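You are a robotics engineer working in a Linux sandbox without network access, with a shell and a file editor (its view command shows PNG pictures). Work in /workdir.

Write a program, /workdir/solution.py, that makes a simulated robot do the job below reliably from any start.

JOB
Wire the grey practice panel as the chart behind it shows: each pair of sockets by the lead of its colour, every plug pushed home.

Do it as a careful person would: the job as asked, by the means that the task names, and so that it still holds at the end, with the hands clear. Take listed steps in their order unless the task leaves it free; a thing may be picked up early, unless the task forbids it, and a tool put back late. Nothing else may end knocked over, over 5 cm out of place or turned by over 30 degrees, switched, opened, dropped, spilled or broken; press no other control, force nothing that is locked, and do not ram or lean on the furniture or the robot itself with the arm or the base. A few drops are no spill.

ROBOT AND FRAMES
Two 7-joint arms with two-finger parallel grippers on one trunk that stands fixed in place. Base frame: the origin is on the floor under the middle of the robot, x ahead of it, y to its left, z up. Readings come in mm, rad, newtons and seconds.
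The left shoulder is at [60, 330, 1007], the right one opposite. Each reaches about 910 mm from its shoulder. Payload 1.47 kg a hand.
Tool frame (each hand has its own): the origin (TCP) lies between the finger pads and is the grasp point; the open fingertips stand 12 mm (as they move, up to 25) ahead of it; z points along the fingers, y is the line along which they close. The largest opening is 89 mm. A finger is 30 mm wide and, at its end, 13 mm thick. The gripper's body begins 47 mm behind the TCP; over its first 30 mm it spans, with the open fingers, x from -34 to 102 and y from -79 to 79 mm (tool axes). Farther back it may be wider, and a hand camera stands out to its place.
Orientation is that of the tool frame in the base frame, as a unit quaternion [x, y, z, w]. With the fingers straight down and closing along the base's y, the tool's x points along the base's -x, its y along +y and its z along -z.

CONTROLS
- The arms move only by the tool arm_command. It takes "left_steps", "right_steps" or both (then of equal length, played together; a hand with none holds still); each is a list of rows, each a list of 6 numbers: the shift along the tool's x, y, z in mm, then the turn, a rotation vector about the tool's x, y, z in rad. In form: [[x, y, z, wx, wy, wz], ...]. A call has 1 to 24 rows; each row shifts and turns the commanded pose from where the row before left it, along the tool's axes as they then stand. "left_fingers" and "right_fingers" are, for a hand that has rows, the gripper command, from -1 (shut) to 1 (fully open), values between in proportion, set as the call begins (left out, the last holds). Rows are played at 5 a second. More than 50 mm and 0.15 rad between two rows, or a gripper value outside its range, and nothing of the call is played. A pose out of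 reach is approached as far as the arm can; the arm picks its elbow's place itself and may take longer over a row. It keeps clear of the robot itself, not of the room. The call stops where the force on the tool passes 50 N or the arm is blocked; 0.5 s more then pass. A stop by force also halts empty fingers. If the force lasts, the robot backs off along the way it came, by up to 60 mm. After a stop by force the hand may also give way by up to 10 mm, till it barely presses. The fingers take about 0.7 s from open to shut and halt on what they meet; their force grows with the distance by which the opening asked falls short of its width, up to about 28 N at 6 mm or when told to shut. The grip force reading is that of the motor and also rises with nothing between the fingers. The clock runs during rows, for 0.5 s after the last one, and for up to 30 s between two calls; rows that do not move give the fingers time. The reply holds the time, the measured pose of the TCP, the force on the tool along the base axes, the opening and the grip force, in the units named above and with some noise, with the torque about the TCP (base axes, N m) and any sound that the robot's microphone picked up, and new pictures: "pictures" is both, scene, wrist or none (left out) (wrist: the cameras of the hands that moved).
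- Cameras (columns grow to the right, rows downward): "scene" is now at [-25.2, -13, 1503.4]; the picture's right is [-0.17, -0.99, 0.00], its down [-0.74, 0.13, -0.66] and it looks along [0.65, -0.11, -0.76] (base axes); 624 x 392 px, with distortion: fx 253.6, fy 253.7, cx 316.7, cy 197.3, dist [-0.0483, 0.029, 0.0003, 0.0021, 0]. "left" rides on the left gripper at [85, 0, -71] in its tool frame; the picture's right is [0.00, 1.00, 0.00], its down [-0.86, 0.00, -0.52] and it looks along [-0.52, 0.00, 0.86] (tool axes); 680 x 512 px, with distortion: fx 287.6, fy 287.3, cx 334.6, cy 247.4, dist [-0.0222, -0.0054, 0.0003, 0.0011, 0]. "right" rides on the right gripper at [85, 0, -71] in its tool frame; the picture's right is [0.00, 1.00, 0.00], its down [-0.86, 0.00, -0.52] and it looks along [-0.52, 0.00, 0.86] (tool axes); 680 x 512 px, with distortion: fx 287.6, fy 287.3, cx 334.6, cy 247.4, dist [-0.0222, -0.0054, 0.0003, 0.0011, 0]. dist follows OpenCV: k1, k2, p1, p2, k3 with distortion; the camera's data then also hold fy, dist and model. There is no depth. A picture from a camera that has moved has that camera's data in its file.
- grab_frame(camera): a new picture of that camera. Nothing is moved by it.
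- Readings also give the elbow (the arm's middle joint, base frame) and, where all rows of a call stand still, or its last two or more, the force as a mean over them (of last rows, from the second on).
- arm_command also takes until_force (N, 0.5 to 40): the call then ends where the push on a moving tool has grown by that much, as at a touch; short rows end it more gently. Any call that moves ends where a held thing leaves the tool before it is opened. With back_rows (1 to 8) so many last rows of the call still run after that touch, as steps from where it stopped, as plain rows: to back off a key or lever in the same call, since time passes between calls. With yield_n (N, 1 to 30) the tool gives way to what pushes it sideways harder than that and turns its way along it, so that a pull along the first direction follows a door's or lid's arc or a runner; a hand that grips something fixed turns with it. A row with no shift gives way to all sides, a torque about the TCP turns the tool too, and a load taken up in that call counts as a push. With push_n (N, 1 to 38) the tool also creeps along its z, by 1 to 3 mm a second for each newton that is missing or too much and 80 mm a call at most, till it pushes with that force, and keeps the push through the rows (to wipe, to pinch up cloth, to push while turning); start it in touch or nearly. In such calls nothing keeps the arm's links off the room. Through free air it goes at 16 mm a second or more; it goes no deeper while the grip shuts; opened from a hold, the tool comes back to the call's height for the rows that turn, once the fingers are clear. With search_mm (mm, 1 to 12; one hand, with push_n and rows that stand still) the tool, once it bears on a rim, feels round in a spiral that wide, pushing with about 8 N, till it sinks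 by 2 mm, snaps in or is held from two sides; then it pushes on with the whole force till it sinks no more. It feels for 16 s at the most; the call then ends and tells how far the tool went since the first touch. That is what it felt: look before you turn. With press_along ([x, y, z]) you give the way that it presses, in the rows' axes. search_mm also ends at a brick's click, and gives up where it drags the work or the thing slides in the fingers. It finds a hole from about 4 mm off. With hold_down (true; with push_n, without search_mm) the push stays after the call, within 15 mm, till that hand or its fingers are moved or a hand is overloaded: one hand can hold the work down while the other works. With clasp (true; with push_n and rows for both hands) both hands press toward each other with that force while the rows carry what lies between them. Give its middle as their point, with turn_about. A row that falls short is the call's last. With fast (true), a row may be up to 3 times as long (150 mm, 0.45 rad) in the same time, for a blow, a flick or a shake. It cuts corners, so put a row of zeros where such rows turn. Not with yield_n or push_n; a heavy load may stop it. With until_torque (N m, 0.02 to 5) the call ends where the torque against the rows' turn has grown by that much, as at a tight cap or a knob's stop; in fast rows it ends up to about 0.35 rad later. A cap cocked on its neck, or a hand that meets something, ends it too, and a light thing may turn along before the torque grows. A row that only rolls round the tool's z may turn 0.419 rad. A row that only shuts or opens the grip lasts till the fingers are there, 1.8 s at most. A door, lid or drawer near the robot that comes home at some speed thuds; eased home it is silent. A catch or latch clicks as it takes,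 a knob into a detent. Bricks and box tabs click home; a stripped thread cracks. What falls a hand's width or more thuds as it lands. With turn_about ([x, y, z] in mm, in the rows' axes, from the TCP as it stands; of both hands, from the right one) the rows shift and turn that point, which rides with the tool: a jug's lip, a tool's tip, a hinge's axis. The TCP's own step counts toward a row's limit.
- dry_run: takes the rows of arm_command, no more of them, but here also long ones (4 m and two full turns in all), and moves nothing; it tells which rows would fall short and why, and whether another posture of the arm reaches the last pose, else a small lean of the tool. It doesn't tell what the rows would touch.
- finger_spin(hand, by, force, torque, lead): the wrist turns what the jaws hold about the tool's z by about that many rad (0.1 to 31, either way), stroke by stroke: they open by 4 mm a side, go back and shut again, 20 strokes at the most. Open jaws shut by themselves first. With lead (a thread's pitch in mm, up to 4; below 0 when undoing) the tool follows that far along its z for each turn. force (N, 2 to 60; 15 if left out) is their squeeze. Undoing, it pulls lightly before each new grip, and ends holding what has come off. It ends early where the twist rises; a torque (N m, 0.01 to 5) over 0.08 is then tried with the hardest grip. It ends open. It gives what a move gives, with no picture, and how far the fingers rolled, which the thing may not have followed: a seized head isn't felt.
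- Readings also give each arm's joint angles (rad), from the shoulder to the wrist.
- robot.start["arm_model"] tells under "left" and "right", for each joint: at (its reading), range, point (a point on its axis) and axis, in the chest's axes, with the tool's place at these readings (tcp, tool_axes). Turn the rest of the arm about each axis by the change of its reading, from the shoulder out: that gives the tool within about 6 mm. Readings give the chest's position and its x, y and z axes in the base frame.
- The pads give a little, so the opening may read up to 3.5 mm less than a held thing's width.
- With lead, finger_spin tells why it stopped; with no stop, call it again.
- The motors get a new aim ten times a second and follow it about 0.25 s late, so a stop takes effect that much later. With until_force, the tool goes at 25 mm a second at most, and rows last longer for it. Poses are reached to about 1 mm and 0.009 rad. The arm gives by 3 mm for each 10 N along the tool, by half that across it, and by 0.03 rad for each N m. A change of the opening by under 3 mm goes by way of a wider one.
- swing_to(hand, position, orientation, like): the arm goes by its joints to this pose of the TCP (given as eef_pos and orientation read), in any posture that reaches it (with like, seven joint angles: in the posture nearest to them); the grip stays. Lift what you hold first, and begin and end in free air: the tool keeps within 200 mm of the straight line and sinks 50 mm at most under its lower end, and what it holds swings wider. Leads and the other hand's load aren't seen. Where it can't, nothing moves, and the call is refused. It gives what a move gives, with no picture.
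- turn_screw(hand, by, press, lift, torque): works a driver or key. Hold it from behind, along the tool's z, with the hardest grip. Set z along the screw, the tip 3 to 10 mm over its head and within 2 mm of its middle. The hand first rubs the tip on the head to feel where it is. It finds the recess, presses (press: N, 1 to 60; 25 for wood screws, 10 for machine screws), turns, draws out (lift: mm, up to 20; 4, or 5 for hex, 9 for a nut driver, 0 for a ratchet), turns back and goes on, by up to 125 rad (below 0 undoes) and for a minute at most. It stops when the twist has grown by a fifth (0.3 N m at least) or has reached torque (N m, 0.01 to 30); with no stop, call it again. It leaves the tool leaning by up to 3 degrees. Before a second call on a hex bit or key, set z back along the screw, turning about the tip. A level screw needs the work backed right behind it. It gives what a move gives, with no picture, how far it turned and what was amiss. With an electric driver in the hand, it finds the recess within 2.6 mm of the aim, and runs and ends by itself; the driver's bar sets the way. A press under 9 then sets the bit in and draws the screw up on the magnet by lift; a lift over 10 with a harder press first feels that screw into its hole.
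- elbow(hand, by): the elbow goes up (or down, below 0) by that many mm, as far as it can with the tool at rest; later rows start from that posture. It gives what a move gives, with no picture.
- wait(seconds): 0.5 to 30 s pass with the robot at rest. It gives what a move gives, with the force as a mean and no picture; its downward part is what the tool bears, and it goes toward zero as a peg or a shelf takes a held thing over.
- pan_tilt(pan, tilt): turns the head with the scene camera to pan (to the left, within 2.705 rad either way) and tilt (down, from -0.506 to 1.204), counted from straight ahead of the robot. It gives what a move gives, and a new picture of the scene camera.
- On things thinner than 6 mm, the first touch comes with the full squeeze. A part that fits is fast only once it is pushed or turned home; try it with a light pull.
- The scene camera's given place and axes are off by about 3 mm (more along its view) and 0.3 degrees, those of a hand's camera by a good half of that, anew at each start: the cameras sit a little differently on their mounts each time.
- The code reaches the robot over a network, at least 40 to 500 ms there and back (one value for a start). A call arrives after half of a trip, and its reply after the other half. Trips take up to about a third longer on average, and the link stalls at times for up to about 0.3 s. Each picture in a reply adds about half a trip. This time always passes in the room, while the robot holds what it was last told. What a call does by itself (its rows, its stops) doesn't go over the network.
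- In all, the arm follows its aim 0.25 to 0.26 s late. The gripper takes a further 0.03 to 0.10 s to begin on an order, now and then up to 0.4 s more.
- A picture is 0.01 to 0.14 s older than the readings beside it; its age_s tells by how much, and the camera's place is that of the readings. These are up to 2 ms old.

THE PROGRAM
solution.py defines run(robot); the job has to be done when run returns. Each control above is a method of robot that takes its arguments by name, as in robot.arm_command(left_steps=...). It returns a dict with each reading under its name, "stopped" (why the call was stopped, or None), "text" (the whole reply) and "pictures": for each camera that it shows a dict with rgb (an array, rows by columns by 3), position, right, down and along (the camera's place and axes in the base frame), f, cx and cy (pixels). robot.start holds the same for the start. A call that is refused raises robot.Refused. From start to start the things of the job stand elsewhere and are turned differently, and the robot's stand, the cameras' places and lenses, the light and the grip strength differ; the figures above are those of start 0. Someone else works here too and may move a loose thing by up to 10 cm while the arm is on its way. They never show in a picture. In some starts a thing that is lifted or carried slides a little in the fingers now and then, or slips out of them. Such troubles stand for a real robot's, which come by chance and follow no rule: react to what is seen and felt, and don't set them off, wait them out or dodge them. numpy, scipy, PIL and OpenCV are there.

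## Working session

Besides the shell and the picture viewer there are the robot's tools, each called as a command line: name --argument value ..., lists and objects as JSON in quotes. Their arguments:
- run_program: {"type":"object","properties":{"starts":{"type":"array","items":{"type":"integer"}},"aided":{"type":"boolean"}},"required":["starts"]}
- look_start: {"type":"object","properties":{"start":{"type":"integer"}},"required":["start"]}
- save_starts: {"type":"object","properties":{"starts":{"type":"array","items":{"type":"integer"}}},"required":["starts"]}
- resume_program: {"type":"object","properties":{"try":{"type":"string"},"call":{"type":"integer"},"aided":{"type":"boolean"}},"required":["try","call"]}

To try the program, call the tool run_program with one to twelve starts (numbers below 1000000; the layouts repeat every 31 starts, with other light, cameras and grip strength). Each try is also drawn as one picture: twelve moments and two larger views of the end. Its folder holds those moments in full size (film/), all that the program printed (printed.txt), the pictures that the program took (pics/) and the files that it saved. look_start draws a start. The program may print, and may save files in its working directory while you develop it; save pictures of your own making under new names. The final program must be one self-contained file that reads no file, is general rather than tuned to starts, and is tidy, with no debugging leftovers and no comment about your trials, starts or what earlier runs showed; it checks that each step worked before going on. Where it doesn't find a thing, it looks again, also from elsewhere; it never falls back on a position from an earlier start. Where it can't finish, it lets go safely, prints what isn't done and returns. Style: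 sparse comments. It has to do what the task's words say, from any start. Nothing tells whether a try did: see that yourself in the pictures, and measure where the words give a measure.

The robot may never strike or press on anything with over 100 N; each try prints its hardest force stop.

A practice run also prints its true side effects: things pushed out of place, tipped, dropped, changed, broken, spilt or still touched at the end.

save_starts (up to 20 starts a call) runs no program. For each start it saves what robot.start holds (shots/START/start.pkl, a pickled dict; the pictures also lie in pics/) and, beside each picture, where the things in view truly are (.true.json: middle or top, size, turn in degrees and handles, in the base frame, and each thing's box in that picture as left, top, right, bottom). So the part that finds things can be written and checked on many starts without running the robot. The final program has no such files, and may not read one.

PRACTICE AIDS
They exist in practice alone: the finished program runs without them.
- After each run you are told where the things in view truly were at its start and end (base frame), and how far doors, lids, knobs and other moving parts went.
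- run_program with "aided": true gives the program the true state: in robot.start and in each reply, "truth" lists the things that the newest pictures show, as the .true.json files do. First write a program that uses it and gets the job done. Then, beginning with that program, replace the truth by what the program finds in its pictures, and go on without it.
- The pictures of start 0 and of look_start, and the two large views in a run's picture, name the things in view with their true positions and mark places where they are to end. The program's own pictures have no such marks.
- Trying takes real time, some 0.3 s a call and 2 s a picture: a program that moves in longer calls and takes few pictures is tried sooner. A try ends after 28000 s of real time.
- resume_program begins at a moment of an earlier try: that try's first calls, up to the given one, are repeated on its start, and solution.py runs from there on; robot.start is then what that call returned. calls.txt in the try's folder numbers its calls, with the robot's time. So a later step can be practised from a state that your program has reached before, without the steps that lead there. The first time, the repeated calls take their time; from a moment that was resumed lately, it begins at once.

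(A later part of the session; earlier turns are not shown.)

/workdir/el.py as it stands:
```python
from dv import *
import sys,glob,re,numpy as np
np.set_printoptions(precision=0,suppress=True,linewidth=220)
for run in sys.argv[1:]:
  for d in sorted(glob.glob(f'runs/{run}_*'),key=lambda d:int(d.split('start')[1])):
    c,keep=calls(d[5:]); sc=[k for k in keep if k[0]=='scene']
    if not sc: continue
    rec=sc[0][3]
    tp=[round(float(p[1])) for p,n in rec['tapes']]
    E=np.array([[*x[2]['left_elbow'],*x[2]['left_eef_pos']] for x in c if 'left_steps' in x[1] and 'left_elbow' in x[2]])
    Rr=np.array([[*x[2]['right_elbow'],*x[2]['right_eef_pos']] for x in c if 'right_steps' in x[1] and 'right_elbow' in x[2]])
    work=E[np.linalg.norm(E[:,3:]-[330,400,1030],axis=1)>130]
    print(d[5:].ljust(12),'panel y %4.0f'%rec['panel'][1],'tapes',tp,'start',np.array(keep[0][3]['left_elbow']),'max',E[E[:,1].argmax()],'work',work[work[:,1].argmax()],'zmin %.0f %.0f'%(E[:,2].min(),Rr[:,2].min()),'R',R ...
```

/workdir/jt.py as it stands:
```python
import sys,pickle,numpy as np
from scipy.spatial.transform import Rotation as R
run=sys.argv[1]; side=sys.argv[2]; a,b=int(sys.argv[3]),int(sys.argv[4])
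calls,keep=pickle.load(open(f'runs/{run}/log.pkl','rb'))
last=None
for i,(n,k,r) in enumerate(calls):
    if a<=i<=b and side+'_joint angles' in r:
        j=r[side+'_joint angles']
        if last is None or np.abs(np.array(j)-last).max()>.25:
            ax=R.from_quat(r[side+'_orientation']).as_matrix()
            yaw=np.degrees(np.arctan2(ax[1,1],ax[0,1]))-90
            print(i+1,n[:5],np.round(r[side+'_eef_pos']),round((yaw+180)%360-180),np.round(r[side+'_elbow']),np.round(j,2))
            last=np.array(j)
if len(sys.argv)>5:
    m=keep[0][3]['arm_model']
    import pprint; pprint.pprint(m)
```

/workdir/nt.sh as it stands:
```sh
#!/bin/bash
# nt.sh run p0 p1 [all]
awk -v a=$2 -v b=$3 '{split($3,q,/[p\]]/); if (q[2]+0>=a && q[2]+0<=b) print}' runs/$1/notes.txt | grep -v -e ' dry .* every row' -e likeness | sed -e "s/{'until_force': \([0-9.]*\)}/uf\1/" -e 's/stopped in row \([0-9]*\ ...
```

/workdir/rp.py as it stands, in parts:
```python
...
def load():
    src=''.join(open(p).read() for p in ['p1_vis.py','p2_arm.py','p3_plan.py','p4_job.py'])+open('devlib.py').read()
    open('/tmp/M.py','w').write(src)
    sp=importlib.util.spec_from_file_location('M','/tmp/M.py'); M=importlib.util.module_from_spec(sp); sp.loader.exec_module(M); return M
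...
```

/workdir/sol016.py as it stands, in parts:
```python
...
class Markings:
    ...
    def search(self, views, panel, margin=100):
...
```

```bash
cd /workdir && cat > sp.py <<'E'
import glob,pickle,numpy as np,re
seen={}
for f in sorted(glob.glob('shots/*/start.pkl')):
    s=pickle.load(open(f,'rb')); seen[int(f.split('/')[1])]=s
for f in sorted(glob.glob('runs/01[246]*/log.pkl')):
    try: calls,keep=pickle.load(open(f,'rb'))
    except Exception: continue
    if keep and keep[0][0]=='start': seen[int(re.search(r'start(\d+)',f)[1])]=keep[0][3]
for n in sorted(seen):
    s=seen[n]
    print(n,*[str(np.round(s[h+'_eef_pos']).astype(int))+' '+str(np.round(s[h+'_joint angles'],1)) for h in ('left','right')])
E
python3 sp.py; python3 el.py 016
```

```text
0 [ 389   44 1083] [ 0.6 -0.1  0.1  1.9  0.   1.4 -2.4] [ 330 -212 1123] [ 1.1 -0.7 -0.4  2.1 -0.3  1.7 -2.4]
1 [ 377  106 1143] [ 0.9 -0.3 -0.2  1.8 -0.1  1.6 -2.5] [ 397 -238 1104] [ 1.3 -0.7 -0.7  2.  -0.4  1.6 -2.4]
2 [ 345  185 1141] [ 1.  -0.6 -0.4  2.  -0.2  1.7 -2.4] [ 373 -118 1080] [ 1.  -0.4 -0.3  2.1 -0.1  1.4 -2.4]
3 [ 492   21 1059] [ 0.3  0.2  0.4  1.6 -0.1  1.4 -2.5] [ 311 -239 1160] [ 1.1 -0.8 -0.4  2.  -0.3  1.8 -2.4]
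4 [ 412  210 1060] [ 1.5 -0.6 -0.8  2.1 -0.5  1.5 -2.4] [ 371 -125 1156] [ 1.  -0.3 -0.3  1.8 -0.1  1.6 -2.4]
5 [ 370  126 1132] [ 0.9 -0.4 -0.3  1.9 -0.1  1.6 -2.5] [ 335 -203 1146] [ 1.1 -0.6 -0.4  2.  -0.3  1.7 -2.4]
6 [ 409  216 1078] [ 1.5 -0.7 -0.8  2.1 -0.5  1.6 -2.4] [ 373 -120 1086] [ 0.9 -0.4 -0.3  2.  -0.1  1.4 -2.5]
7 [ 384   77 1158] [ 0.6 -0.2  0.   1.7  0.   1.6 -2.5] [ 381 -262 1067] [ 1.3 -0.8 -0.7  2.2 -0.5  1.6 -2.4]
8 [ 378  103 1081] [ 0.7 -0.3 -0.1  2.  -0.   1.4 -2.5] [ 341 -193 1153] [ 1.2 -0.6 -0.4  2.  -0.2  1.7 -2.4]
9 [ 380   93 1068] [ 0.9 -0.3 -0.2  2.  -0.1  1.4 -2.5] [ 401 -232 1056] [ 1.3 -0.7 -0.8  2.2 -0.4  1.5 -2.4]
10 [ 418  199 1067] [ 0.7 -0.3 -0.3  2.1 -0.1  1.4 -2.7] [ 354 -168 1154] [ 1.1 -0.5 -0.4  1.9 -0.2  1.7 -2.4]
11 [ 373  118 1091] [ 0.9 -0.3 -0.3  2.  -0.1  1.5 -2.5] [ 425 -184 1054] [ 1.3 -0.4 -0.7  2.1 -0.3  1.4 -2.5]
12 [ 378  102 1120] [ 0.7 -0.3 -0.   1.9 -0.   1.5 -2.5] [ 307 -244 1160] [ 1.1 -0.8 -0.4  2.  -0.3  1.8 -2.4]
13 [ 379   97 1069] [ 0.9 -0.3 -0.2  2.  -0.1  1.4 -2.5] [ 346 -307 1122] [ 1.2 -0.9 -0.6  2.1 -0.5  1.8 -2.5]
14 [ 373  274 1149] [ 1.5 -0.8 -0.7  1.9 -0.5  1.9 -2.4] [ 375 -113 1142] [ 1.  -0.3 -0.3  1.8 -0.1  1.6 -2.5]
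15 [ 362  149 1113] [ 0.8 -0.4 -0.2  2.  -0.1  1.5 -2.5] [ 359 -156 1129] [ 1.1 -0.5 -0.4  2.  -0.2  1.6 -2.4]
16 [ 323  222 1138] [ 1.2 -0.7 -0.4  2.1 -0.3  1.7 -2.4] [ 457  -72 1143] [ 0.5  0.   0.1  1.5 -0.   1.6 -2.6]
17 [ 315  232 1164] [ 1.1 -0.7 -0.4  2.  -0.3  1.8 -2.4] [ 384  -78 1060] [ 0.7 -0.2 -0.   2.  -0.   1.4 -2.5]
18 [ 343  190 1118] [ 1.1 -0.6 -0.4  2.1 -0.2  1.6 -2.4] [ 367 -137 1106] [ 1.  -0.4 -0.4  2.  -0.1  1.5 -2.4]
19 [ 352  172 1144] [ 1.1 -0.5 -0.4  2.  -0.2  1.7 -2.4] [ 371 -127 1107] [ 1.  -0.4 -0.3  2.  -0.1  1.5 -2.4]
20 [ 382   85 1145] [ 0.7 -0.2 -0.1  1.8 -0.   1.6 -2.5] [ 403 -227 1059] [ 1.3 -0.6 -0.8  2.2 -0.4  1.5 -2.4]
21 [ 370  127 1129] [ 0.7 -0.3 -0.1  1.9 -0.   1.6 -2.5] [ 444 -234 1074] [ 1.7 -0.7 -1.   2.  -0.6  1.6 -2.3]
22 [ 385   72 1151] [ 0.6 -0.2  0.1  1.7  0.   1.6 -2.5] [ 320 -226 1153] [ 1.1 -0.7 -0.4  2.  -0.3  1.8 -2.4]
23 [ 380   97 1164] [ 0.7 -0.2 -0.   1.7 -0.   1.7 -2.5] [ 371 -277 1096] [ 1.3 -0.8 -0.7  2.1 -0.5  1.7 -2.4]
24 [ 399  235 1088] [ 1.5 -0.7 -0.8  2.1 -0.5  1.6 -2.4] [ 375 -113 1073] [ 1.  -0.3 -0.3  2.1 -0.1  1.4 -2.4]
25 [ 385   73 1156] [ 0.8 -0.2 -0.1  1.7 -0.   1.6 -2.5] [ 348 -179 1153] [ 1.1 -0.5 -0.4  1.9 -0.2  1.7 -2.4]
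26 [ 374  116 1108] [ 1.1 -0.4 -0.4  2.  -0.1  1.5 -2.4] [ 370 -129 1075] [ 1.  -0.4 -0.3  2.1 -0.1  1.4 -2.4]
27 [ 381   88 1108] [ 0.9 -0.3 -0.2  1.9 -0.   1.5 -2.5] [ 323 -222 1151] [ 1.1 -0.7 -0.4  2.  -0.3  1.8 -2.4]
28 [ 389   41 1082] [ 0.8 -0.1 -0.   1.9 -0.   1.4 -2.4] [ 356 -296 1108] [ 1.3 -0.9 -0.7  2.1 -0.5  1.8 -2.4]
29 [ 374  115 1153] [ 0.9 -0.3 -0.2  1.8 -0.1  1.6 -2.5] [ 390 -250 1096] [ 1.3 -0.7 -0.7  2.1 -0.4  1.6 -2.4]
30 [ 374  116 1109] [ 0.7 -0.3 -0.1  2.  -0.   1.5 -2.5] [ 445 -206 1129] [ 1.6 -0.5 -1.   1.8 -0.4  1.7 -2.4]
31 [ 382   84 1162] [ 0.8 -0.2 -0.1  1.7 -0.   1.6 -2.5] [ 430 -316 1062] [-1.1 -0.6  0.8  2.1  0.5  1.5  2.7]
33 [ 337  200 1159] [ 1.1 -0.6 -0.4  2.  -0.2  1.7 -2.4] [ 378 -103 1104] [ 0.8 -0.3 -0.2  1.9 -0.   1.5 -2.5]
34 [ 385   69 1158] [ 0.6 -0.2  0.1  1.7  0.   1.6 -2.5] [ 337 -318 1124] [ 1.2 -1.  -0.6  2.1 -0.5  1.8 -2.4]
35 [ 359  157 1150] [ 1.1 -0.5 -0.4  1.9 -0.2  1.7 -2.4] [ 367 -137 1112] [ 1.  -0.4 -0.3  2.  -0.1  1.5 -2.4]
37 [ 399  234 1110] [ 1.3 -0.6 -0.7  2.  -0.4  1.6 -2.5] [ 385  -70 1118] [ 0.7 -0.2  0.   1.8  0.   1.5 -2.5]
41 [ 371  125 1146] [ 0.7 -0.3 -0.1  1.8 -0.   1.6 -2.5] [ 350 -177 1124] [ 1.1 -0.6 -0.4  2.  -0.2  1.6 -2.4]
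43 [ 390   37 1062] [ 0.6 -0.1  0.1  1.9  0.   1.4 -2.4] [ 332 -208 1150] [ 1.1 -0.6 -0.4  2.  -0.3  1.7 -2.4]
45 [ 351  174 1142] [ 1.  -0.5 -0.3  2.  -0.2  1.6 -2.5] [ 378 -104 1079] [ 0.9 -0.3 -0.2  2.  -0.1  1.4 -2.5]
46 [ 362  148 1106] [ 0.8 -0.4 -0.2  2.  -0.1  1.5 -2.5] [ 364 -144 1150] [ 1.1 -0.4 -0.4  1.9 -0.1  1.6 -2.4]
49 [ 412  211 1060] [ 1.5 -0.6 -0.8  2.1 -0.5  1.5 -2.4] [ 378 -103 1117] [ 0.8 -0.3 -0.2  1.9 -0.   1.5 -2.5]
50 [ 395  240 1067] [ 1.3 -0.7 -0.8  2.2 -0.5  1.5 -2.4] [ 368 -136 1162] [ 1.1 -0.4 -0.4  1.8 -0.1  1.7 -2.4]
60 [ 381   91 1159] [ 0.7 -0.2 -0.   1.7 -0.   1.6 -2.5] [ 394 -242 1070] [ 1.3 -0.7 -0.7  2.2 -0.5  1.5 -2.4]
016_start31  panel y -152 tapes [-400, 155] start [  57.  338. 1303.] max [ -43.  554. 1176.  330.  379. 1031.] work [ 282.  505. 1100.  452.  146.  995.] zmin 1024 924 R -159.0
016_start33  panel y  -14 tapes [-251, 304] start [  22.  452. 1277.] max [ -33.  422. 1276.  349.  159.  961.] work [ -33.  422. 1276.  349.  159.  961.] zmin 1128 1170 R -488.0
016_start34  panel y -162 tapes [-400, 159] start [  61.  322. 1304.] max [ -86.  462. 1231.  327.  377. 1031.] work [ -39.  376. 1285.  356.  223. 1095.] zmin 1102 1113 R -593.0
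016_start35  panel y   10 tapes [-249, 306] start [  38.  417. 1291.] max [ -91.  437. 1242.  331.  379. 1031.] work [ -23.  416. 1280.  388.  200.  960.] zmin 1072 1118 R -514.0
016_start37  panel y   72 tapes [-199, 355] start [  60.  470. 1269.] max [ -69.  430. 1254.  340.  201.  961.] work [ -69.  430. 1254.  340.  201.  961.] zmin 1170 1132 R -400.0
016_start41  panel y   -9 tapes [-299, 256] start [  32.  360. 1299.] max [-100.  414. 1242.  326.  382. 1029.] work [ -46.  397. 1276.  351.  253. 1088.] zmin 1069 1118 R -510.0
016_start43  panel y  -81 tapes [-403, 151] start [  67.  322. 1301.] max [ -46.  541. 1184.  332.  373. 1027.] work [ 126.  407. 1287.  456.  139.  996.] zmin 1084 1119 R -576.0
016_start45  panel y   33 tapes [-201, 354] start [  20.  418. 1288.] max [ -53.  535. 1189.  330.  380. 1032.] work [ 153.  532. 1206.  501.  299.  888.] zmin 1091 1095 R -537.0
016_start46  panel y   50 tapes [-249, 305] start [  21.  395. 1295.] max [ 139.  532. 1212.  427.  229.  889.] work [ 139.  532. 1212.  427.  229.  889.] zmin 1030 1061 R -491.0
016_start49  panel y   61 tapes [-250, 305] start [  82.  480. 1262.] max [ -82.  475. 1224.  330.  379. 1033.] work [  44.  440. 1284.  417.  170.  961.] zmin 1106 1036 R -526.0
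016_start50  panel y   73 tapes [-249, 306] start [  57.  491. 1257.] max [  29.  519. 1236.  417.  248.  960.] work [  29.  519. 1236.  417.  248.  960.] zmin 1089 1103 R -552.0
016_start60  panel y  -15 tapes [-349, 206] start [  49.  337. 1305.] max [ -62.  535. 1187.  325.  383. 1030.] work [  64.  485. 1262.  400.  169.  959.] zmin 1153 1081 R -531.0
```

```bash
cd /workdir && cat el.py; python3 el.py 014; python3 el.py 012; python3 jt.py 016_start31 left 0 200
```

```text
from dv import *
import sys,glob,re,numpy as np
np.set_printoptions(precision=0,suppress=True,linewidth=220)
for run in sys.argv[1:]:
  for d in sorted(glob.glob(f'runs/{run}_*'),key=lambda d:int(d.split('start')[1])):
    c,keep=calls(d[5:]); sc=[k for k in keep if k[0]=='scene']
    if not sc: continue
    rec=sc[0][3]
    tp=[round(float(p[1])) for p,n in rec['tapes']]
    E=np.array([[*x[2]['left_elbow'],*x[2]['left_eef_pos']] for x in c if 'left_steps' in x[1] and 'left_elbow' in x[2]])
    Rr=np.array([[*x[2]['right_elbow'],*x[2]['right_eef_pos']] for x in c if 'right_steps' in x[1] and 'right_elbow' in x[2]])
    work=E[np.linalg.norm(E[:,3:]-[330,400,1030],axis=1)>130]
    print(d[5:].ljust(12),'panel y %4.0f'%rec['panel'][1],'tapes',tp,'start',np.array(keep[0][3]['left_elbow']),'max',E[E[:,1].argmax()],'work',work[work[:,1].argmax()],'zmin %.0f %.0f'%(E[:,2].min(),Rr[:,2].min()),'R',Rr[:,1].min().round())
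014_start0   panel y -151 tapes [-404, 155] start [  68.  323. 1304.] max [  -3.  569. 1175.  363.  318. 1042.] work [ 122.  247. 1287.  481.  -55.  956.] zmin 1172 1008 R -593.0
014_start2   panel y  -12 tapes [-246, 305] start [  24.  435. 1281.] max [  72.  514. 1238.  355.  156.  963.] work [  72.  514. 1238.  355.  156.  963.] zmin 1144 1157 R -482.0
014_start3   panel y -161 tapes [-399, 155] start [ 155.  281. 1286.] max [ -86.  469. 1227.  330.  400. 1031.] work [  83.  313. 1304.  376.  -28.  960.] zmin 1078 1141 R -539.0
014_start4   panel y    9 tapes [-254, 301] start [  84.  478. 1266.] max [ -40.  564. 1161.  331.  400. 1030.] work [  76.  468. 1270.  392.  143.  960.] zmin 1078 1107 R -584.0
014_start6   panel y   71 tapes [-200, 351] start [  86.  484. 1261.] max [ -32.  573. 1151.  335.  403. 1029.] work [ -22.  566. 1168.  338.  267.  958.] zmin 1151 1188 R -472.0
014_start9   panel y  -99 tapes [-349, 202] start [  47.  364. 1301.] max [ -85.  480. 1219.  330.  401. 1031.] work [ 298.  416. 1167.  359.   -9.  960.] zmin 1088 1142 R -589.0
014_start12  panel y  -79 tapes [-399, 156] start [  37.  352. 1304.] max [  52.  572. 1183.  374.  313. 1019.] work [  96.  333. 1302.  414.   15.  961.] zmin 1076 1099 R -527.0
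014_start14  panel y   35 tapes [-199, 356] start [  77.  519. 1235.] max [  25.  613. 1091.  330.  404. 1035.] work [ 189.  587. 1082.  418.  213.  960.] zmin 1037 1102 R -472.0
014_start15  panel y   50 tapes [-249, 305] start [  20.  394. 1294.] max [ -37.  572. 1149.  328.  403. 1027.] work [ 146.  473. 1253.  455.  139.  958.] zmin 1113 1085 R -502.0
014_start18  panel y   61 tapes [-250, 305] start [  21.  455. 1274.] max [  50.  540. 1221.  420.  244.  959.] work [  50.  540. 1221.  420.  244.  959.] zmin 1116 1058 R -595.0
014_start25  panel y  -67 tapes [-350, 205] start [  64.  332. 1304.] max [ -88.  474. 1226.  330.  401. 1032.] work [  70.  383. 1300.  372.   48.  959.] zmin 1098 1117 R -523.0
014_start29  panel y  -15 tapes [-349, 206] start [  45.  367. 1301.] max [ -84.  478. 1222.  332.  401. 1028.] work [  66.  413. 1292.  401.  109.  957.] zmin 1161 1127 R -543.0
012_start0   panel y -151 tapes [-404, 155] start [  68.  323. 1304.] max [  -5.  569. 1173.  359.  320. 1043.] work [ 122.  247. 1284.  482.  -55.  958.] zmin 1170 1100 R -536.0
012_start1   panel y   -8 tapes [-303, 256] start [  50.  360. 1301.] max [ -52.  550. 1170.  330.  400. 1030.] work [  57.  407. 1295.  414.  104.  960.] zmin 1146 1140 R -559.0
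012_start2   panel y  -13 tapes [-250, 305] start [  24.  435. 1281.] max [ -76.  513. 1199.  328.  399. 1031.] work [  32.  447. 1278.  416.  191.  960.] zmin 1122 1108 R -536.0
012_start3   panel y -161 tapes [-399, 156] start [ 155.  281. 1286.] max [ -91.  431. 1243.  332.  400. 1031.] work [ 102.  287. 1296.  442.  -13.  960.] zmin 1092 1134 R -592.0
012_start4   panel y   10 tapes [-253, 305] start [  84.  478. 1266.] max [ -29.  577. 1145.  331.  399. 1031.] work [ 170.  507. 1220.  456.  150.  959.] zmin 1070 1123 R -531.0
012_start5   panel y  -27 tapes [-294, 252] start [  38.  377. 1303.] max [ -18.  590. 1129.  331.  398. 1026.] work [ 146.  493. 1239.  404.  116.  959.] zmin 1129 1045 R -624.0
012_start6   panel y   72 tapes [-200, 355] start [  86.  484. 1261.] max [ -39.  569. 1156.  328.  400. 1032.] work [ 102.  534. 1219.  401.  162.  958.] zmin 1126 1106 R -553.0
012_start7   panel y  -44 tapes [-350, 205] start [  58.  329. 1306.] max [ -86.  473. 1224.  330.  400. 1030.] work [  68.  361. 1302.  409.   48.  960.] zmin 1070 1159 R -568.0
012_start8   panel y  -12 tapes [-299, 255] start [  33.  353. 1301.] max [ -87.  475. 1222.  330.  400. 1028.] work [  84.  350. 1303.  474.   91.  960.] zmin 1079 1094 R -487.0
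012_start9   panel y  -99 tapes [-353, 202] start [  47.  364. 1301.] max [ -85.  482. 1217.  330.  401. 1030.] work [  75.  331. 1305.  422.   43.  961.] zmin 1160 1158 R -553.0
012_start10  panel y  -11 tapes [-300, 251] start [  29.  374. 1298.] max [  56.  623. 1058.  330.  402. 1030.] work [ 204.  567. 1118.  463.  196.  958.] zmin 1058 1065 R -555.0
012_start12  panel y  -80 tapes [-399, 156] start [  37.  352. 1304.] max [ -86.  470. 1224.  331.  400. 1029.] work [  97.  302. 1300.  466.   16.  962.] zmin 1063 1135 R -522.0
1 arm_c [ 356.  231. 1094.] 35 [ -32.  397. 1281.] [ 0.55 -0.57 -0.17  2.18 -0.09  1.52 -2.12]
2 arm_c [ 328.  381. 1032.] 35 [ -96.  423. 1246.] [ 0.41 -0.8  -0.42  2.45 -0.3   1.46 -2.38]
17 arm_c [482. -54. 963.] -28 [ 132.  258. 1286.] [ 0.79  0.17 -0.03  1.93 -0.1   0.79 -2.8 ]
19 arm_c [ 483. -151.  957.] 28 [ 173.  160. 1222.] [ 1.01  0.58 -0.11  1.31 -0.21  1.23 -1.66]
21 arm_c [580. -42. 960.] 0 [ 231.  204. 1214.] [ 0.64  0.62 -0.03  1.2   0.02  1.33 -2.53]
23 arm_c [571. -53. 882.] 0 [ 210.  203. 1228.] [ 0.72  0.55 -0.05  1.58 -0.1   0.88 -2.4 ]
25 arm_c [ 530. -107. 1098.] 0 [ 114.  246. 1288.] [ 1.13  0.17 -0.21  1.77 -1.04  0.82 -1.61]
27 arm_c [ 431.  137. 1066.] 35 [  68.  362. 1306.] [ 1.   -0.23 -0.46  1.97 -0.1   1.38 -1.96]
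28 arm_c [ 330.  379. 1028.] 35 [ -82.  482. 1224.] [ 0.68 -0.91 -0.58  2.44 -0.44  1.52 -2.21]
29 elbow [ 330.  378. 1029.] 35 [ -95.  330. 1264.] [-0.04 -0.72 -0.1   2.47 -0.07  1.39 -2.63]
76 arm_c [ 465. -223.  930.] 87 [ 239.  134. 1146.] [ 0.73  0.93  0.49  0.82 -0.39  1.46 -0.55]
79 arm_c [ 462. -222.  783.] 87 [ 258.  140. 1123.] [ 0.69  1.02  0.45  1.11 -0.43  1.1  -0.48]
86 arm_c [ 472. -130.  858.] 87 [ 245.  210. 1209.] [ 0.46  0.66  0.5   1.51 -0.34  1.06 -0.58]
91 arm_c [426.  27. 959.] 0 [  62.  300. 1304.] [ 0.1  -0.12  0.64  2.24 -0.14  0.82 -2.31]
93 arm_c [ 427. -171.  959.] 0 [ 201.  220. 1245.] [ 0.47  0.51  0.7   1.55 -0.61  1.14 -1.8 ]
95 arm_c [580. -83. 962.] 0 [ 290.  159. 1091.] [ 0.55  1.13  0.59  0.33 -0.43  1.83 -2.39]
97 arm_c [456. 149. 994.] 35 [  53.  283. 1302.] [-0.46 -0.2   0.83  2.11  0.16  1.17 -2.24]
98 arm_c [ 328.  382. 1033.] 35 [ -73.  241. 1259.] [-0.51 -0.75  0.23  2.46  0.15  1.41 -2.89]
102 arm_c [ 467. -144.  928.] 92 [ 229.  205. 1221.] [ 0.52  0.62  0.49  1.36 -0.29  1.24 -0.5 ]
105 arm_c [ 469. -128.  783.] 93 [ 256.  197. 1190.] [ 0.51  0.75  0.42  1.58 -0.37  0.9  -0.45]
114 arm_c [ 510. -131.  931.] 93 [ 244.  204. 1204.] [ 0.5   0.69  0.45  1.24 -0.29  1.28 -0.56]
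116 arm_c [424.  26. 961.] 0 [  61.  298. 1302.] [ 0.08 -0.13  0.66  2.24 -0.14  0.82 -2.3 ]
118 arm_c [ 422. -175.  960.] 0 [ 205.  220. 1243.] [ 0.47  0.51  0.71  1.54 -0.62  1.14 -1.79]
120 arm_c [578. -87. 958.] 0 [ 287.  161. 1100.] [ 0.53  1.11  0.6   0.39 -0.44  1.8  -2.37]
122 arm_c [455. 150. 997.] 35 [  57.  294. 1300.] [-0.31 -0.18  0.7   2.11  0.13  1.18 -2.21]
123 arm_c [ 329.  378. 1030.] 35 [ -82.  261. 1260.] [-0.4  -0.73  0.16  2.47  0.11  1.4  -2.82]
127 arm_c [ 503. -173.  931.] -68 [ 309.  198. 1096.] [ 0.3   1.26  1.57  0.95 -1.32  1.74 -3.05]
135 arm_c [ 494. -160.  769.] -69 [ 342.  238. 1030.] [ 0.14  1.47  1.46  1.25 -1.44  1.5  -2.96]
137 arm_c [ 485. -129.  856.] 0 [ 342.  270. 1080.] [ 0.02  1.31  1.53  1.39 -1.32  1.58 -1.73]
142 arm_c [424.  24. 961.] 0 [ 301.  441. 1146.] [-0.62  1.14  1.91  2.12 -1.29  1.62 -1.56]
144 arm_c [ 422. -174.  960.] 0 [ 310.  243. 1145.] [ 0.13  1.08  1.58  1.47 -1.34  1.64 -1.53]
146 arm_c [579. -83. 958.] 0 [ 294.  169. 1102.] [ 0.42  1.22  1.44  0.42 -1.19  1.92 -2.26]
148 arm_c [452. 146. 995.] 35 [ 282.  505. 1100.] [-0.83  1.33  2.06  2.   -1.13  1.89 -1.23]
149 elbow [453. 146. 995.] 35 [  88.  351. 1304.] [-2.03  0.17  2.5   2.1  -0.1   1.18 -2.01]
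150 arm_c [ 329.  382. 1030.] 35 [ -79.  498. 1209.] [-2.4   0.95  2.53  2.44 -0.48  1.55 -2.17]
151 elbow [ 330.  381. 1030.] 35 [ -96.  388. 1251.] [-2.89  0.76  2.83  2.46 -0.22  1.42 -2.47]
184 arm_c [563. -28. 928.] -22 [ 193.  178. 1228.] [-2.17 -0.58  2.66  1.41  0.27  1.22 -3.07]
187 arm_c [558. -28. 785.] -23 [ 222.  167. 1194.] [-2.3  -0.72  2.86  1.58  0.24  0.88 -3.06]
193 arm_c [485. -93. 857.] 0 [ 168.  155. 1224.] [-2.01 -0.59  2.71  1.61  0.28  1.01 -2.53]
198 arm_c [424.  28. 959.] 0 [  93.  330. 1302.] [-1.72  0.13  2.5   2.24 -0.35  0.85 -2.16]
200 arm_c [ 427. -173.  961.] 0 [ 267.  243. 1201.] [ 0.18  0.8   1.25  1.49 -1.02  1.38 -1.62]
```

```bash
cd /workdir && cat > fk.py <<'E'
import glob,pickle,numpy as np
from scipy.spatial.transform import Rotation as R
from scipy.optimize import least_squares
def fk(m,q):
    T=np.eye(4); pts=[]
    for a,p,at,x in zip(m['axis'],m['point'],m['at'],q):
        a=np.array(a);p=np.array(p,float); r=R.from_rotvec(a/np.linalg.norm(a)*(x-at)).as_matrix()
        M=np.eye(4);M[:3,:3]=r;M[:3,3]=p-r@p
        pts.append((T@np.r_[p,1])[:3]+[0,0,1007]); T=T@M
    return (T@np.r_[m['tcp'],1])[:3]+[0,0,1007],T[:3,:3]@np.array(m['tool_axes']).T,np.array(pts)
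def ik(m,p,ax,q0):
    f=lambda q:np.r_[(fk(m,q)[0]-p),300*R.from_matrix(fk(m,q)[1].T@ax).as_rotvec(),q[2]*20]
    return least_squares(f,q0).x
if __name__=='__main__':
  np.set_printoptions(precision=2,suppress=True,linewidth=200)
  out=[]
  for f in sorted(glob.glob('runs/016*/log.pkl')):
    calls,keep=pickle.load(open(f,'rb')); M=keep[0][3]['arm_model']
    for side,o in (('left',1),('right',-1)):
        m=M[side]
        ax=R.from_euler('ZY',[60*o,180],degrees=True).as_matrix()
        goal=ik(m,np.array([330,380*o,1030]),ax,[-.18,-.55,0,2.35,0,1.35,-2.28])
        if '31' in f: print(side,goal,fk(m,goal)[2][3])
        prev=keep[0][3]; 
        for i,(n,k,r) in enumerate(calls):
            if side+'_eef_pos' not in r: continue
            if side+'_steps' in k and np.linalg.norm(np.array(r[side+'_eef_pos'])-[330,380*o,1030])<10:
                j=i-1
                hist=[c[2] for c in calls[:i] if side+'_steps' in c[1] and side+'_eef_pos' in c[2]]
                st=hist[-2] if len(hist)>1 else keep[0][3]
                q=np.array(st[side+'_joint angles'])
                P=[fk(m,q+(goal-q)*s) for s in np.linspace(0,1,21)]
                t=np.array([p[0] for p in P]); e=np.array([p[2][3] for p in P]); tilt=max(np.degrees(np.arccos(-p[1][2,2])) for p in P)
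                out.append((t[:,2].min()-min(t[0,2],t[-1,2]),t[:,0].max()-t[0,0],(t[:,1]*o).max(),(e[:,1]*o).max(),tilt,f[5:16],side,t[0],q))
  for key in range(5):
    for o in sorted(out,key=lambda o:o[key]*(1 if key==0 else -1))[:4]: print(key,np.array(o[:5]).round(),*o[5:7],o[7].round(),o[8])
  print(len(out))
E
python3 fk.py
```

```text
left [-0.18 -0.71  0.    2.47 -0.    1.39 -2.28] [ -89.74  302.28 1262.8 ]
right [-0.18 -0.71  0.    2.47 -0.    1.39 -2.28] [ -89.66 -302.22 1262.82]
0 [-184.    0.  402.  539.   49.] 016_start31 left [ 332.  376. 1029.] [-2.21  1.06  2.46  2.43 -0.59  1.63 -2.02]
0 [-182.    1.  401.  539.   49.] 016_start31 left [ 330.  377. 1032.] [-2.2   1.05  2.46  2.41 -0.58  1.65 -2.03]
0 [-133.    3.  380.  387.   29.] 016_start31 left [ 390.   92. 1027.] [-1.77  0.32  2.48  2.12 -0.2   1.28 -1.74]
0 [-43.   0. 381. 394.  22.] 016_start31 left [507. 180. 958.] [-1.13  0.34  1.57  2.03 -0.37  1.14 -1.93]
1 [-25.  49. 380. 302.  40.] 016_start31 left [ 457. -210.  935.] [-2.11 -0.78  2.97  1.02  0.12  1.35 -0.52]
1 [  0.  34. 380. 352.  55.] 016_start31 left [ 530. -107. 1098.] [ 1.13  0.17 -0.21  1.77 -1.04  0.82 -1.61]
1 [-12.  32. 380. 302.  33.] 016_start31 left [ 452. -197. 1028.] [-1.98 -0.83  2.56  0.73  0.41  1.67 -0.79]
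1 [-14.  30. 380. 302.  36.] 016_start31 left [ 449. -204. 1031.] [-2.03 -0.89  2.61  0.6   0.41  1.72 -0.67]
2 [-184.    0.  402.  539.   49.] 016_start31 left [ 332.  376. 1029.] [-2.21  1.06  2.46  2.43 -0.59  1.63 -2.02]
2 [-182.    1.  401.  539.   49.] 016_start31 left [ 330.  377. 1032.] [-2.2   1.05  2.46  2.41 -0.58  1.65 -2.03]
2 [-43.   0. 381. 394.  22.] 016_start31 left [507. 180. 958.] [-1.13  0.34  1.57  2.03 -0.37  1.14 -1.93]
2 [-19.   0. 381. 302.  26.] 016_start45 left [594. 201. 962.] [-2.56 -0.45  2.67  1.48  0.22  1.43 -3.06]
3 [-184.    0.  402.  539.   49.] 016_start31 left [ 332.  376. 1029.] [-2.21  1.06  2.46  2.43 -0.59  1.63 -2.02]
3 [-182.    1.  401.  539.   49.] 016_start31 left [ 330.  377. 1032.] [-2.2   1.05  2.46  2.41 -0.58  1.65 -2.03]
3 [  0.   0. 380. 494.   2.] 016_start50 left [ 396.  241. 1067.] [ 1.33 -0.7  -0.76  2.16 -0.46  1.54 -2.42]
3 [  0.   0. 380. 481.  nan] 016_start49 left [ 412.  211. 1060.] [ 1.47 -0.64 -0.84  2.11 -0.46  1.5  -2.37]
4 [  0.  34. 380. 352.  55.] 016_start31 left [ 530. -107. 1098.] [ 1.13  0.17 -0.21  1.77 -1.04  0.82 -1.61]
4 [-182.    1.  401.  539.   49.] 016_start31 left [ 330.  377. 1032.] [-2.2   1.05  2.46  2.41 -0.58  1.65 -2.03]
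4 [-184.    0.  402.  539.   49.] 016_start31 left [ 332.  376. 1029.] [-2.21  1.06  2.46  2.43 -0.59  1.63 -2.02]
4 [-23.   0. 380. 302.  43.] 016_start31 left [582. -81. 958.] [-2.44 -1.09  2.81  0.39  0.38  1.8  -2.55]
158/workdir/fk.py:33: RuntimeWarning: invalid value encountered in arccos
  t=np.array([p[0] for p in P]); e=np.array([p[2][3] for p in P]); tilt=max(np.degrees(np.arccos(-p[1][2,2])) for p in P)
```

```bash
cd /workdir && ./nt.sh 016_start31 36 90 | grep -v -e 'dry ' -e elbow| cut -c1-200 | head -120
```

```text
[186 p36] closer [-0.6 -0.1 0. ] turn 0.06 pitch 0.00 cost 0.00 0.00 entry [0. 0. 0.] exit [0. 0. 1.] z 766.00 0.88
[190 p36] width 12.50
[190 p36] spot [-155.3 59.4 0. ] 0.15
[203 p39] SURVEY [ 704.2 -152.5 740. ] 0.21 seated 01:0.2/-0.5/0.65 14:0.0/-0.9/0.75
[203 p39] loose r(-138,50,5.7 h-5 t-1 0.93) r(-107,78,5.8 h-18 t0 0.91) o(-84,-72,5.2 h10 t0 0.92) o(-83,-42,5.6 h11 t0 0.89) g(-87,-153,5.1 h1 t-1 0.90) g(-85,-188,4.7 h2 t0 0.89) b(-111,207,6.0 h25 
[203 p39] order rogb [('r', 50, {'b': 1.3}), ('r', 78, {'b': 0.3}), ('b', 207, {'r': 1.3}), ('b', 191, {'r': 0.3})]
[210 p39] MOVE red (0, 0) left shift plug 1.13 [-147.2 51.5 6.5] yaw -6 []
[213 p40] closer [ 0. -0. 0.] turn -0.03 pitch 0.00 cost 0.00 0.00 entry [0. 0. 0.] exit [0. 0. 1.] z 766.00 0.94
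[217 p40] width 12.70
[217 p40] spot [-117.5 131.9 0. ] 0.15
[230 p43] SURVEY [ 704.4 -152.2 740. ] 0.20 seated 01:0.1/-0.3/0.69 14:0.0/-0.8/0.77
[230 p43] loose r(-109,131,6.6 h1 t-1 0.93) r(-122,82,5.8 h-27 t0 0.91) o(-84,-73,5.5 h8 t0 0.92) o(-83,-41,6.1 h11 t0 0.92) g(-87,-153,5.1 h1 t-1 0.89) g(-86,-188,5.0 h1 t0 0.89) b(-130,203,6.5 h10 t
[230 p43] order rogb [('r', 131, {'b': 2.6}), ('r', 82, {'b': 0.6}), ('b', 203, {'r': 2.6}), ('b', 192, {'r': 2.6})]
[236 p43] MOVE red (0, 0) left shift plug 1.12 [-118.4 131.1 6.5] yaw 2 []
[239 p44] closer [-0.1 -0.1 0. ] turn -0.02 pitch 0.00 cost 0.00 0.00 entry [0. 0. 0.] exit [0. 0. 1.] z 766.00 0.94
[243 p44] width 12.70
[243 p44] spot [-153.7 35.6 0. ] 0.15
[256 p47] SURVEY [ 704. -152.4 740. ] 0.18 seated 01:0.3/-0.7/0.71 14:0.0/-1.0/0.79
[256 p47] loose r(-142,33,6.7 h-1 t-2 0.91) r(-114,63,6.3 h-13 t0 0.89) o(-84,-73,5.6 h9 t0 0.92) o(-83,-42,5.8 h11 t0 0.88) g(-85,-188,4.7 h2 t0 0.89) g(-87,-153,5.2 h1 t-1 0.89) b(-132,189,5.8 h28 t
[256 p47] order rogb [('r', 33, {'b': 1.3}), ('r', 63, {'b': 0.3}), ('b', 189, {'r': 3.9}), ('b', 180, {'r': 0.9})]
[263 p47] MOVE red (0, 0) left shift plug 1.13 [-122.9 65.7 6.5] yaw -13 []
[266 p48] closer [-0. 0.1 0. ] turn -0.10 pitch 0.00 cost 0.00 0.00 entry [0. 0. 0.] exit [0. 0. 1.] z 766.00 0.91
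[269 p48] width 12.70
[269 p48] spot [-141.3 107.8 0. ] 0.15
[273 p48] mv l [497.3 -45.3 768. ] 0 err [-0.2 -1.4 -0.4] 0.1 F [-1. -0.4 2.7] w 12.70 uf4.0 STOP r3
[282 p51] SURVEY [ 704.3 -152.3 740. ] 0.17 seated 01:0.1/-0.4/0.67 14:0.0/-1.0/0.75
[282 p51] loose r(-132,104,6.2 h1 t0 0.92) r(-163,38,6.1 h-20 t0 0.90) o(-84,-73,5.4 h9 t0 0.92) o(-83,-41,6.2 h11 t0 0.90) g(-85,-188,4.9 h2 t0 0.90) g(-87,-153,5.1 h1 t0 0.89) b(-136,193,6.6 h18 t0 
[282 p51] order rogb [('r', 104, {'b': 0.6}), ('r', 38, {'b': 2.6}), ('b', 193, {'r': 2.6}), ('b', 181, {'r': 2.6})]
[288 p51] MOVE red (0, 0) left shift plug 1.11 [-141.2 104.5 6.5] yaw 2 []
[291 p52] closer [-0.2 -0.1 0. ] turn -0.04 pitch 0.00 cost 0.00 0.00 entry [0. 0. 0.] exit [0. 0. 1.] z 766.00 0.90
[295 p52] width 12.90
[295 p52] spot [-153.6 239.7 0. ] 0.15
[299 p52] mv l [485. 86.7 766.1] 0 err [ 0.7 -0.5 12.8] -0.3 F [0.2 0. 0.2] w 12.90 uf4.0 STOP r3
[308 p55] SURVEY [ 704.3 -152.8 740. ] 0.19 seated 01:0.0/-0.5/0.75 14:0.3/-0.6/0.72
[308 p55] loose r(-213,149,6.7 h-42 t0 0.89) r(-149,229,17.6 h2 t1 0.80) o(-84,-72,6.3 h9 t0 0.93) o(-84,-41,7.2 h12 t0 0.92) g(-88,-152,6.4 h1 t-1 0.88) g(-86,-187,5.9 h1 t-1 0.87) b(-133,215,7.2 h-3
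[308 p55] order ogrb [('r', 149, {'b': 1.3}), ('r', 229, {'b': 0.3}), ('b', 215, {'r': 1.6})]
[313 p55] MOVE orange (0, 3) right direct plug 0.18 [-93.2 -73.7 6.5] yaw 9 [(-172, -80), (-126, 88), (-136, -46)]
[316 p56] closer [ 0.4 -0.1 0. ] turn 0.41 pitch 0.00 cost 0.00 0.00 entry [0. 0. 0.] exit [-20. 0. 1.] z 766.00 0.87
[321 p56] width 12.90
[321 p56] side [ 0. 20. 0.] reach 19.60
[336 p57] hold [ 0.9 -0.8 0. ] rims 49 [2.1 0.3 0. ]
[340 p57] mv r [ 633.3 -217.8 790.6] 0 err [-14.2 -0.5 -0.6] -0.2 F [-0.8 -2. -0.4] w 12.90 13.00 STOP r15
[340 p57] push 0.16 [22.8 -0.4 -0.6]
[349 p60] SURVEY [ 705.8 -152.1 740. ] 0.32 seated 03:-0.2/-0.3/0.78 01:0.2/-0.4/0.73 14:0.3/-0.8/0.79
[349 p60] loose r(-212,149,7.4 h-42 t0 0.85) r(-148,229,18.0 h2 t4 0.82) o(-154,122,6.4 h79 t0 0.94) g(-86,-188,5.7 h2 t0 0.92) g(-88,-152,6.1 h2 t0 0.89) b(-132,214,7.9 h-32 t0 0.66)
[349 p60] order ogrb [('b', 214, {'r': 1.6})]
[354 p60] MOVE orange (1, 0) left shift plug 1.31 [-156. 113.7 6.5] yaw 79 []
[357 p61] closer [-0.4 -0.2 0. ] turn -0.16 pitch 0.00 cost 0.00 0.00 entry [0. 0. 0.] exit [0. 0. 1.] z 766.00 0.86
[360 p61] width 12.90
[360 p61] spot [-155.1 60. 0. ] 0.15
[373 p64] SURVEY [ 704.3 -152.6 740. ] 0.17 seated 03:-0.0/-1.2/0.77 01:0.0/-0.6/0.65 14:0.0/-1.2/0.74
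[373 p64] loose r(-213,149,6.8 h-42 t0 0.88) r(-149,229,17.6 h1 t5 0.81) o(-140,65,5.6 h29 t0 0.95) g(-87,-153,4.9 h2 t0 0.88) g(-85,-188,4.7 h2 t0 0.87) b(-133,215,7.2 h-31 t0 0.71)
[373 p64] order ogrb [('r', 149, {'b': 1.3}), ('r', 229, {'b': 0.3}), ('b', 215, {'r': 1.6})]
[374 p64] MOVE orange (1, 0) left direct plug 0.21 [-148. 61.1 6.5] yaw 30 []
[377 p65] closer [ 0.1 -0. 0. ] turn -0.07 pitch 0.00 cost 0.00 0.00 entry [0. 0. 0.] exit [0. 0. 1.] z 766.00 0.94
[382 p65] width 12.90
[382 p65] side [0. 0. 0.] reach 19.21
[390 p66] hold [-1.4 -0.4 0.2] rims 92 [ 0.2 -0.2 0. ]
[394 p66] mv l [698. -20.5 856. ] 0 err [-14. 0.3 -1.2] -0.1 F [-1.1 0.6 -0.8] w 12.90 13.00 STOP r17
[394 p66] push -0.03 [23. 0.3 -1.2]
[400 p66] mv l [ 330. 380. 1030.] 35 err [ 1.7 -4.2 -0.8] 0.0 F [-0.8 0.8 0.4] w 0.00 stopped in row 7 (left hand): the arm was blocked (forearm on somethin ['the left forearm leant on something, up t
[407 p69] SURVEY [ 706. -151.1 740. ] 0.29 seated 03:-0.1/0.3/0.76 10:0.0/-0.1/0.76 01:0.0/-0.5/0.79 14:0.1/0.1/0.71
[407 p69] loose r(-213,147,8.0 h-42 t0 0.74) r(-148,228,16.8 h3 t3 0.72) g(-86,-188,5.7 h3 t0 0.89) g(-88,-153,6.1 h2 t0 0.86) b(-133,212,8.8 h-31 t0 0.59)
[407 p69] order grb [('b', 212, {'r': 0.3})]
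[408 p69] MOVE green (0, 2) right direct plug 0.12 [ -97.4 -154.2 6.5] yaw 3 [(-172, -169), (-126, -205), (-136, -25)]
[411 p70] closer [0. 0.1 0. ] turn 0.04 pitch 0.00 cost 0.00 0.00 entry [0. 0. 0.] exit [0. 0. 1.] z 766.00 0.87
[415 p70] width 12.60
[415 p70] side [0. 0. 0.] reach 19.60
[427 p71] hold [ 0.1 -0.5 -0.1] rims 33 [ 0.1 -1.2 0. ]
[431 p71] mv r [ 633.6 -152.2 790.7] 0 err [-14.7 -0.4 -0.9] 0.2 F [-0.3 0.1 -2.2] w 12.60 13.00 STOP r14
[431 p71] push 0.68 [22.3 -0.4 -0.9]
[440 p74] SURVEY [ 706. -150.9 740. ] 0.28 seated 03:0.3/0.3/0.72 10:0.2/-0.3/0.66 01:0.1/-0.3/0.80 14:-0.1/0.5/0.58 02:-0.1/-0.4/0.83
[440 p74] loose r(-213,146,8.1 h-43 t0 0.75) g(-186,-177,6.5 h-94 t0 0.82) b(-134,211,9.8 h-31 t0 0.53)
[440 p74] order grb []
[453 p74] MOVE green (1, 1) left shift cable 1.83 [-181.9 -88.4 2.2] yaw 93 []
[454 p74] mv l [ 459.5 -240.5 930. ] 93 err [-127.5 618.1 98.7] -57.7 F [0.2 0.6 0.1] w 0.00 stopped in row 1 (left hand): the arm was blocked (forearm on somethin ['the left forearm leant on somethin
[455 p74] mv l [ 459.5 -240.5 858. ] 93 err [-128.7 619.2 169.2] -57.5 F [ 0.4 -0.2 0.4] w 0.00 stopped in row 1 (left hand): the arm was blocked (forearm on somethin ['the left forearm leant on somet
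[456 p75] closer [0. 0. 0.] turn 0.00 pitch 0.00 cost 0.18 0.18 entry [0. 0. 0.] exit [0. 0. 1.] z 765.30 None
[457 p75] mv l [ 459.5 -240.5 782.3] 93 err [ -7.2 43.8 244.7] -4.0 F [ 0. 0.2 -0.6] w 0.00 uf4.0 stopped in row 16 (left hand): the arm was blocked (arm near the other ['the left forearm leant on som
[457 p75] FAILED
[469 p78] SURVEY [ 706.1 -151.6 740. ] 0.02 seated 03:-0.0/-0.1/0.79 10:-0.0/0.2/0.79 01:0.1/0.4/0.70 14:0.0/-0.0/0.67 02:0.2/-0.3/0.88
[469 p78] loose r(-213,147,7.1 h-41 t0 0.85) r(-150,227,18.0 h1 t4 0.81) g(-185,-177,6.1 h-94 t0 0.83) b(-134,212,8.1 h-32 t0 0.64)
[469 p78] order grb [('b', 212, {'r': 0.3})]
[483 p78] MOVE green (1, 1) left shift cable 1.87 [-182.7 -76.3 2. ] yaw 97 []
[484 p78] mv l [ 458.4 -227.9 930. ] 97 err [-128. 607.2 100.8] -61.3 F [0.1 0. 0.7] w 0.00 stopped in row 1 (left hand): the arm was blocked (forearm on somethin ['the left forearm leant on something
[485 p78] mv l [ 458.4 -227.9 858. ] 97 err [-129.1 609.1 171.1] -61.0 F [-0.7 0.6 -0.4] w 0.00 stopped in row 1 (left hand): the arm was blocked (forearm on somethin ['the left forearm leant on somet
[486 p79] closer [0. 0. 0.] turn 0.00 pitch 0.00 cost 0.24 0.24 entry [0. 0. 0.] exit [0. 0. 1.] z 765.30 None
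[487 p79] mv l [ 458.4 -227.9 782.3] 97 err [ -7.8 22.9 247.9] -2.3 F [ 0.1 -0.5 -0.3] w 0.00 uf4.0 stopped in row 16 (left hand): the arm was blocked (arm near the other ['hardest press of base, trun
[487 p79] FAILED
[499 p82] SURVEY [ 706.4 -151.5 740. ] 0.21 seated 03:-0.2/0.4/0.79 10:0.0/-0.6/0.77 01:0.1/-0.1/0.73 14:-0.0/0.0/0.65 02:0.0/-0.2/0.88
[499 p82] loose r(-213,147,7.2 h-42 t0 0.81) r(-149,228,17.4 h3 t3 0.79) g(-185,-177,6.3 h-93 t0 0.84) b(-133,213,8.1 h-32 t0 0.66)
[499 p82] order grb [('b', 213, {'r': 0.3})]
[519 p85] SURVEY [ 706.5 -153. 740. ] 0.16 seated 03:0.0/-0.9/0.83 10:nan/0.0/0.00 01:0.0/-0.7/0.64 14:0.3/-1.3/0.81 02:-0.1/-0.6/0.87
[519 p85] loose r(-213,149,6.0 h-42 t0 0.95) r(-149,229,16.6 h2 t1 0.84) g(-186,-175,6.2 h-94 t0 0.65) b(-133,215,6.7 h-32 t0 0.73)
[519 p85] order grb [('r', 149, {'b': 1.3}), ('r', 229, {'b': 0.3}), ('b', 215, {'r': 1.6})]
[533 p85] MOVE green (1, 1) left shift cable 1.93 [-185.4 -60. 2. ] yaw 100 []
[536 p86] closer [ 0.2 -4.3 1.4] turn -1.46 pitch 0.00 cost 0.31 0.29 entry [0. 0. 0.] exit [0. 0. 1.] z 765.30 None
[540 p86] FAILED
[551 p89] SURVEY [ 706.2 -151.6 740. ] 0.17 seated 03:0.0/-0.1/0.78 10:-0.0/-0.1/0.79 01:-0.0/0.5/0.73 14:0.0/-0.3/0.68 02:0.0/-0.1/0.89
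[551 p89] loose r(-213,147,7.7 h-42 t0 0.81) r(-150,227,18.4 h1 t4 0.78) g(-185,-177,6.7 h-94 t0 0.81) b(-134,213,8.4 h-26 t-4 0.67)
[551 p89] order grb [('b', 213, {'r': 1.3})]
```

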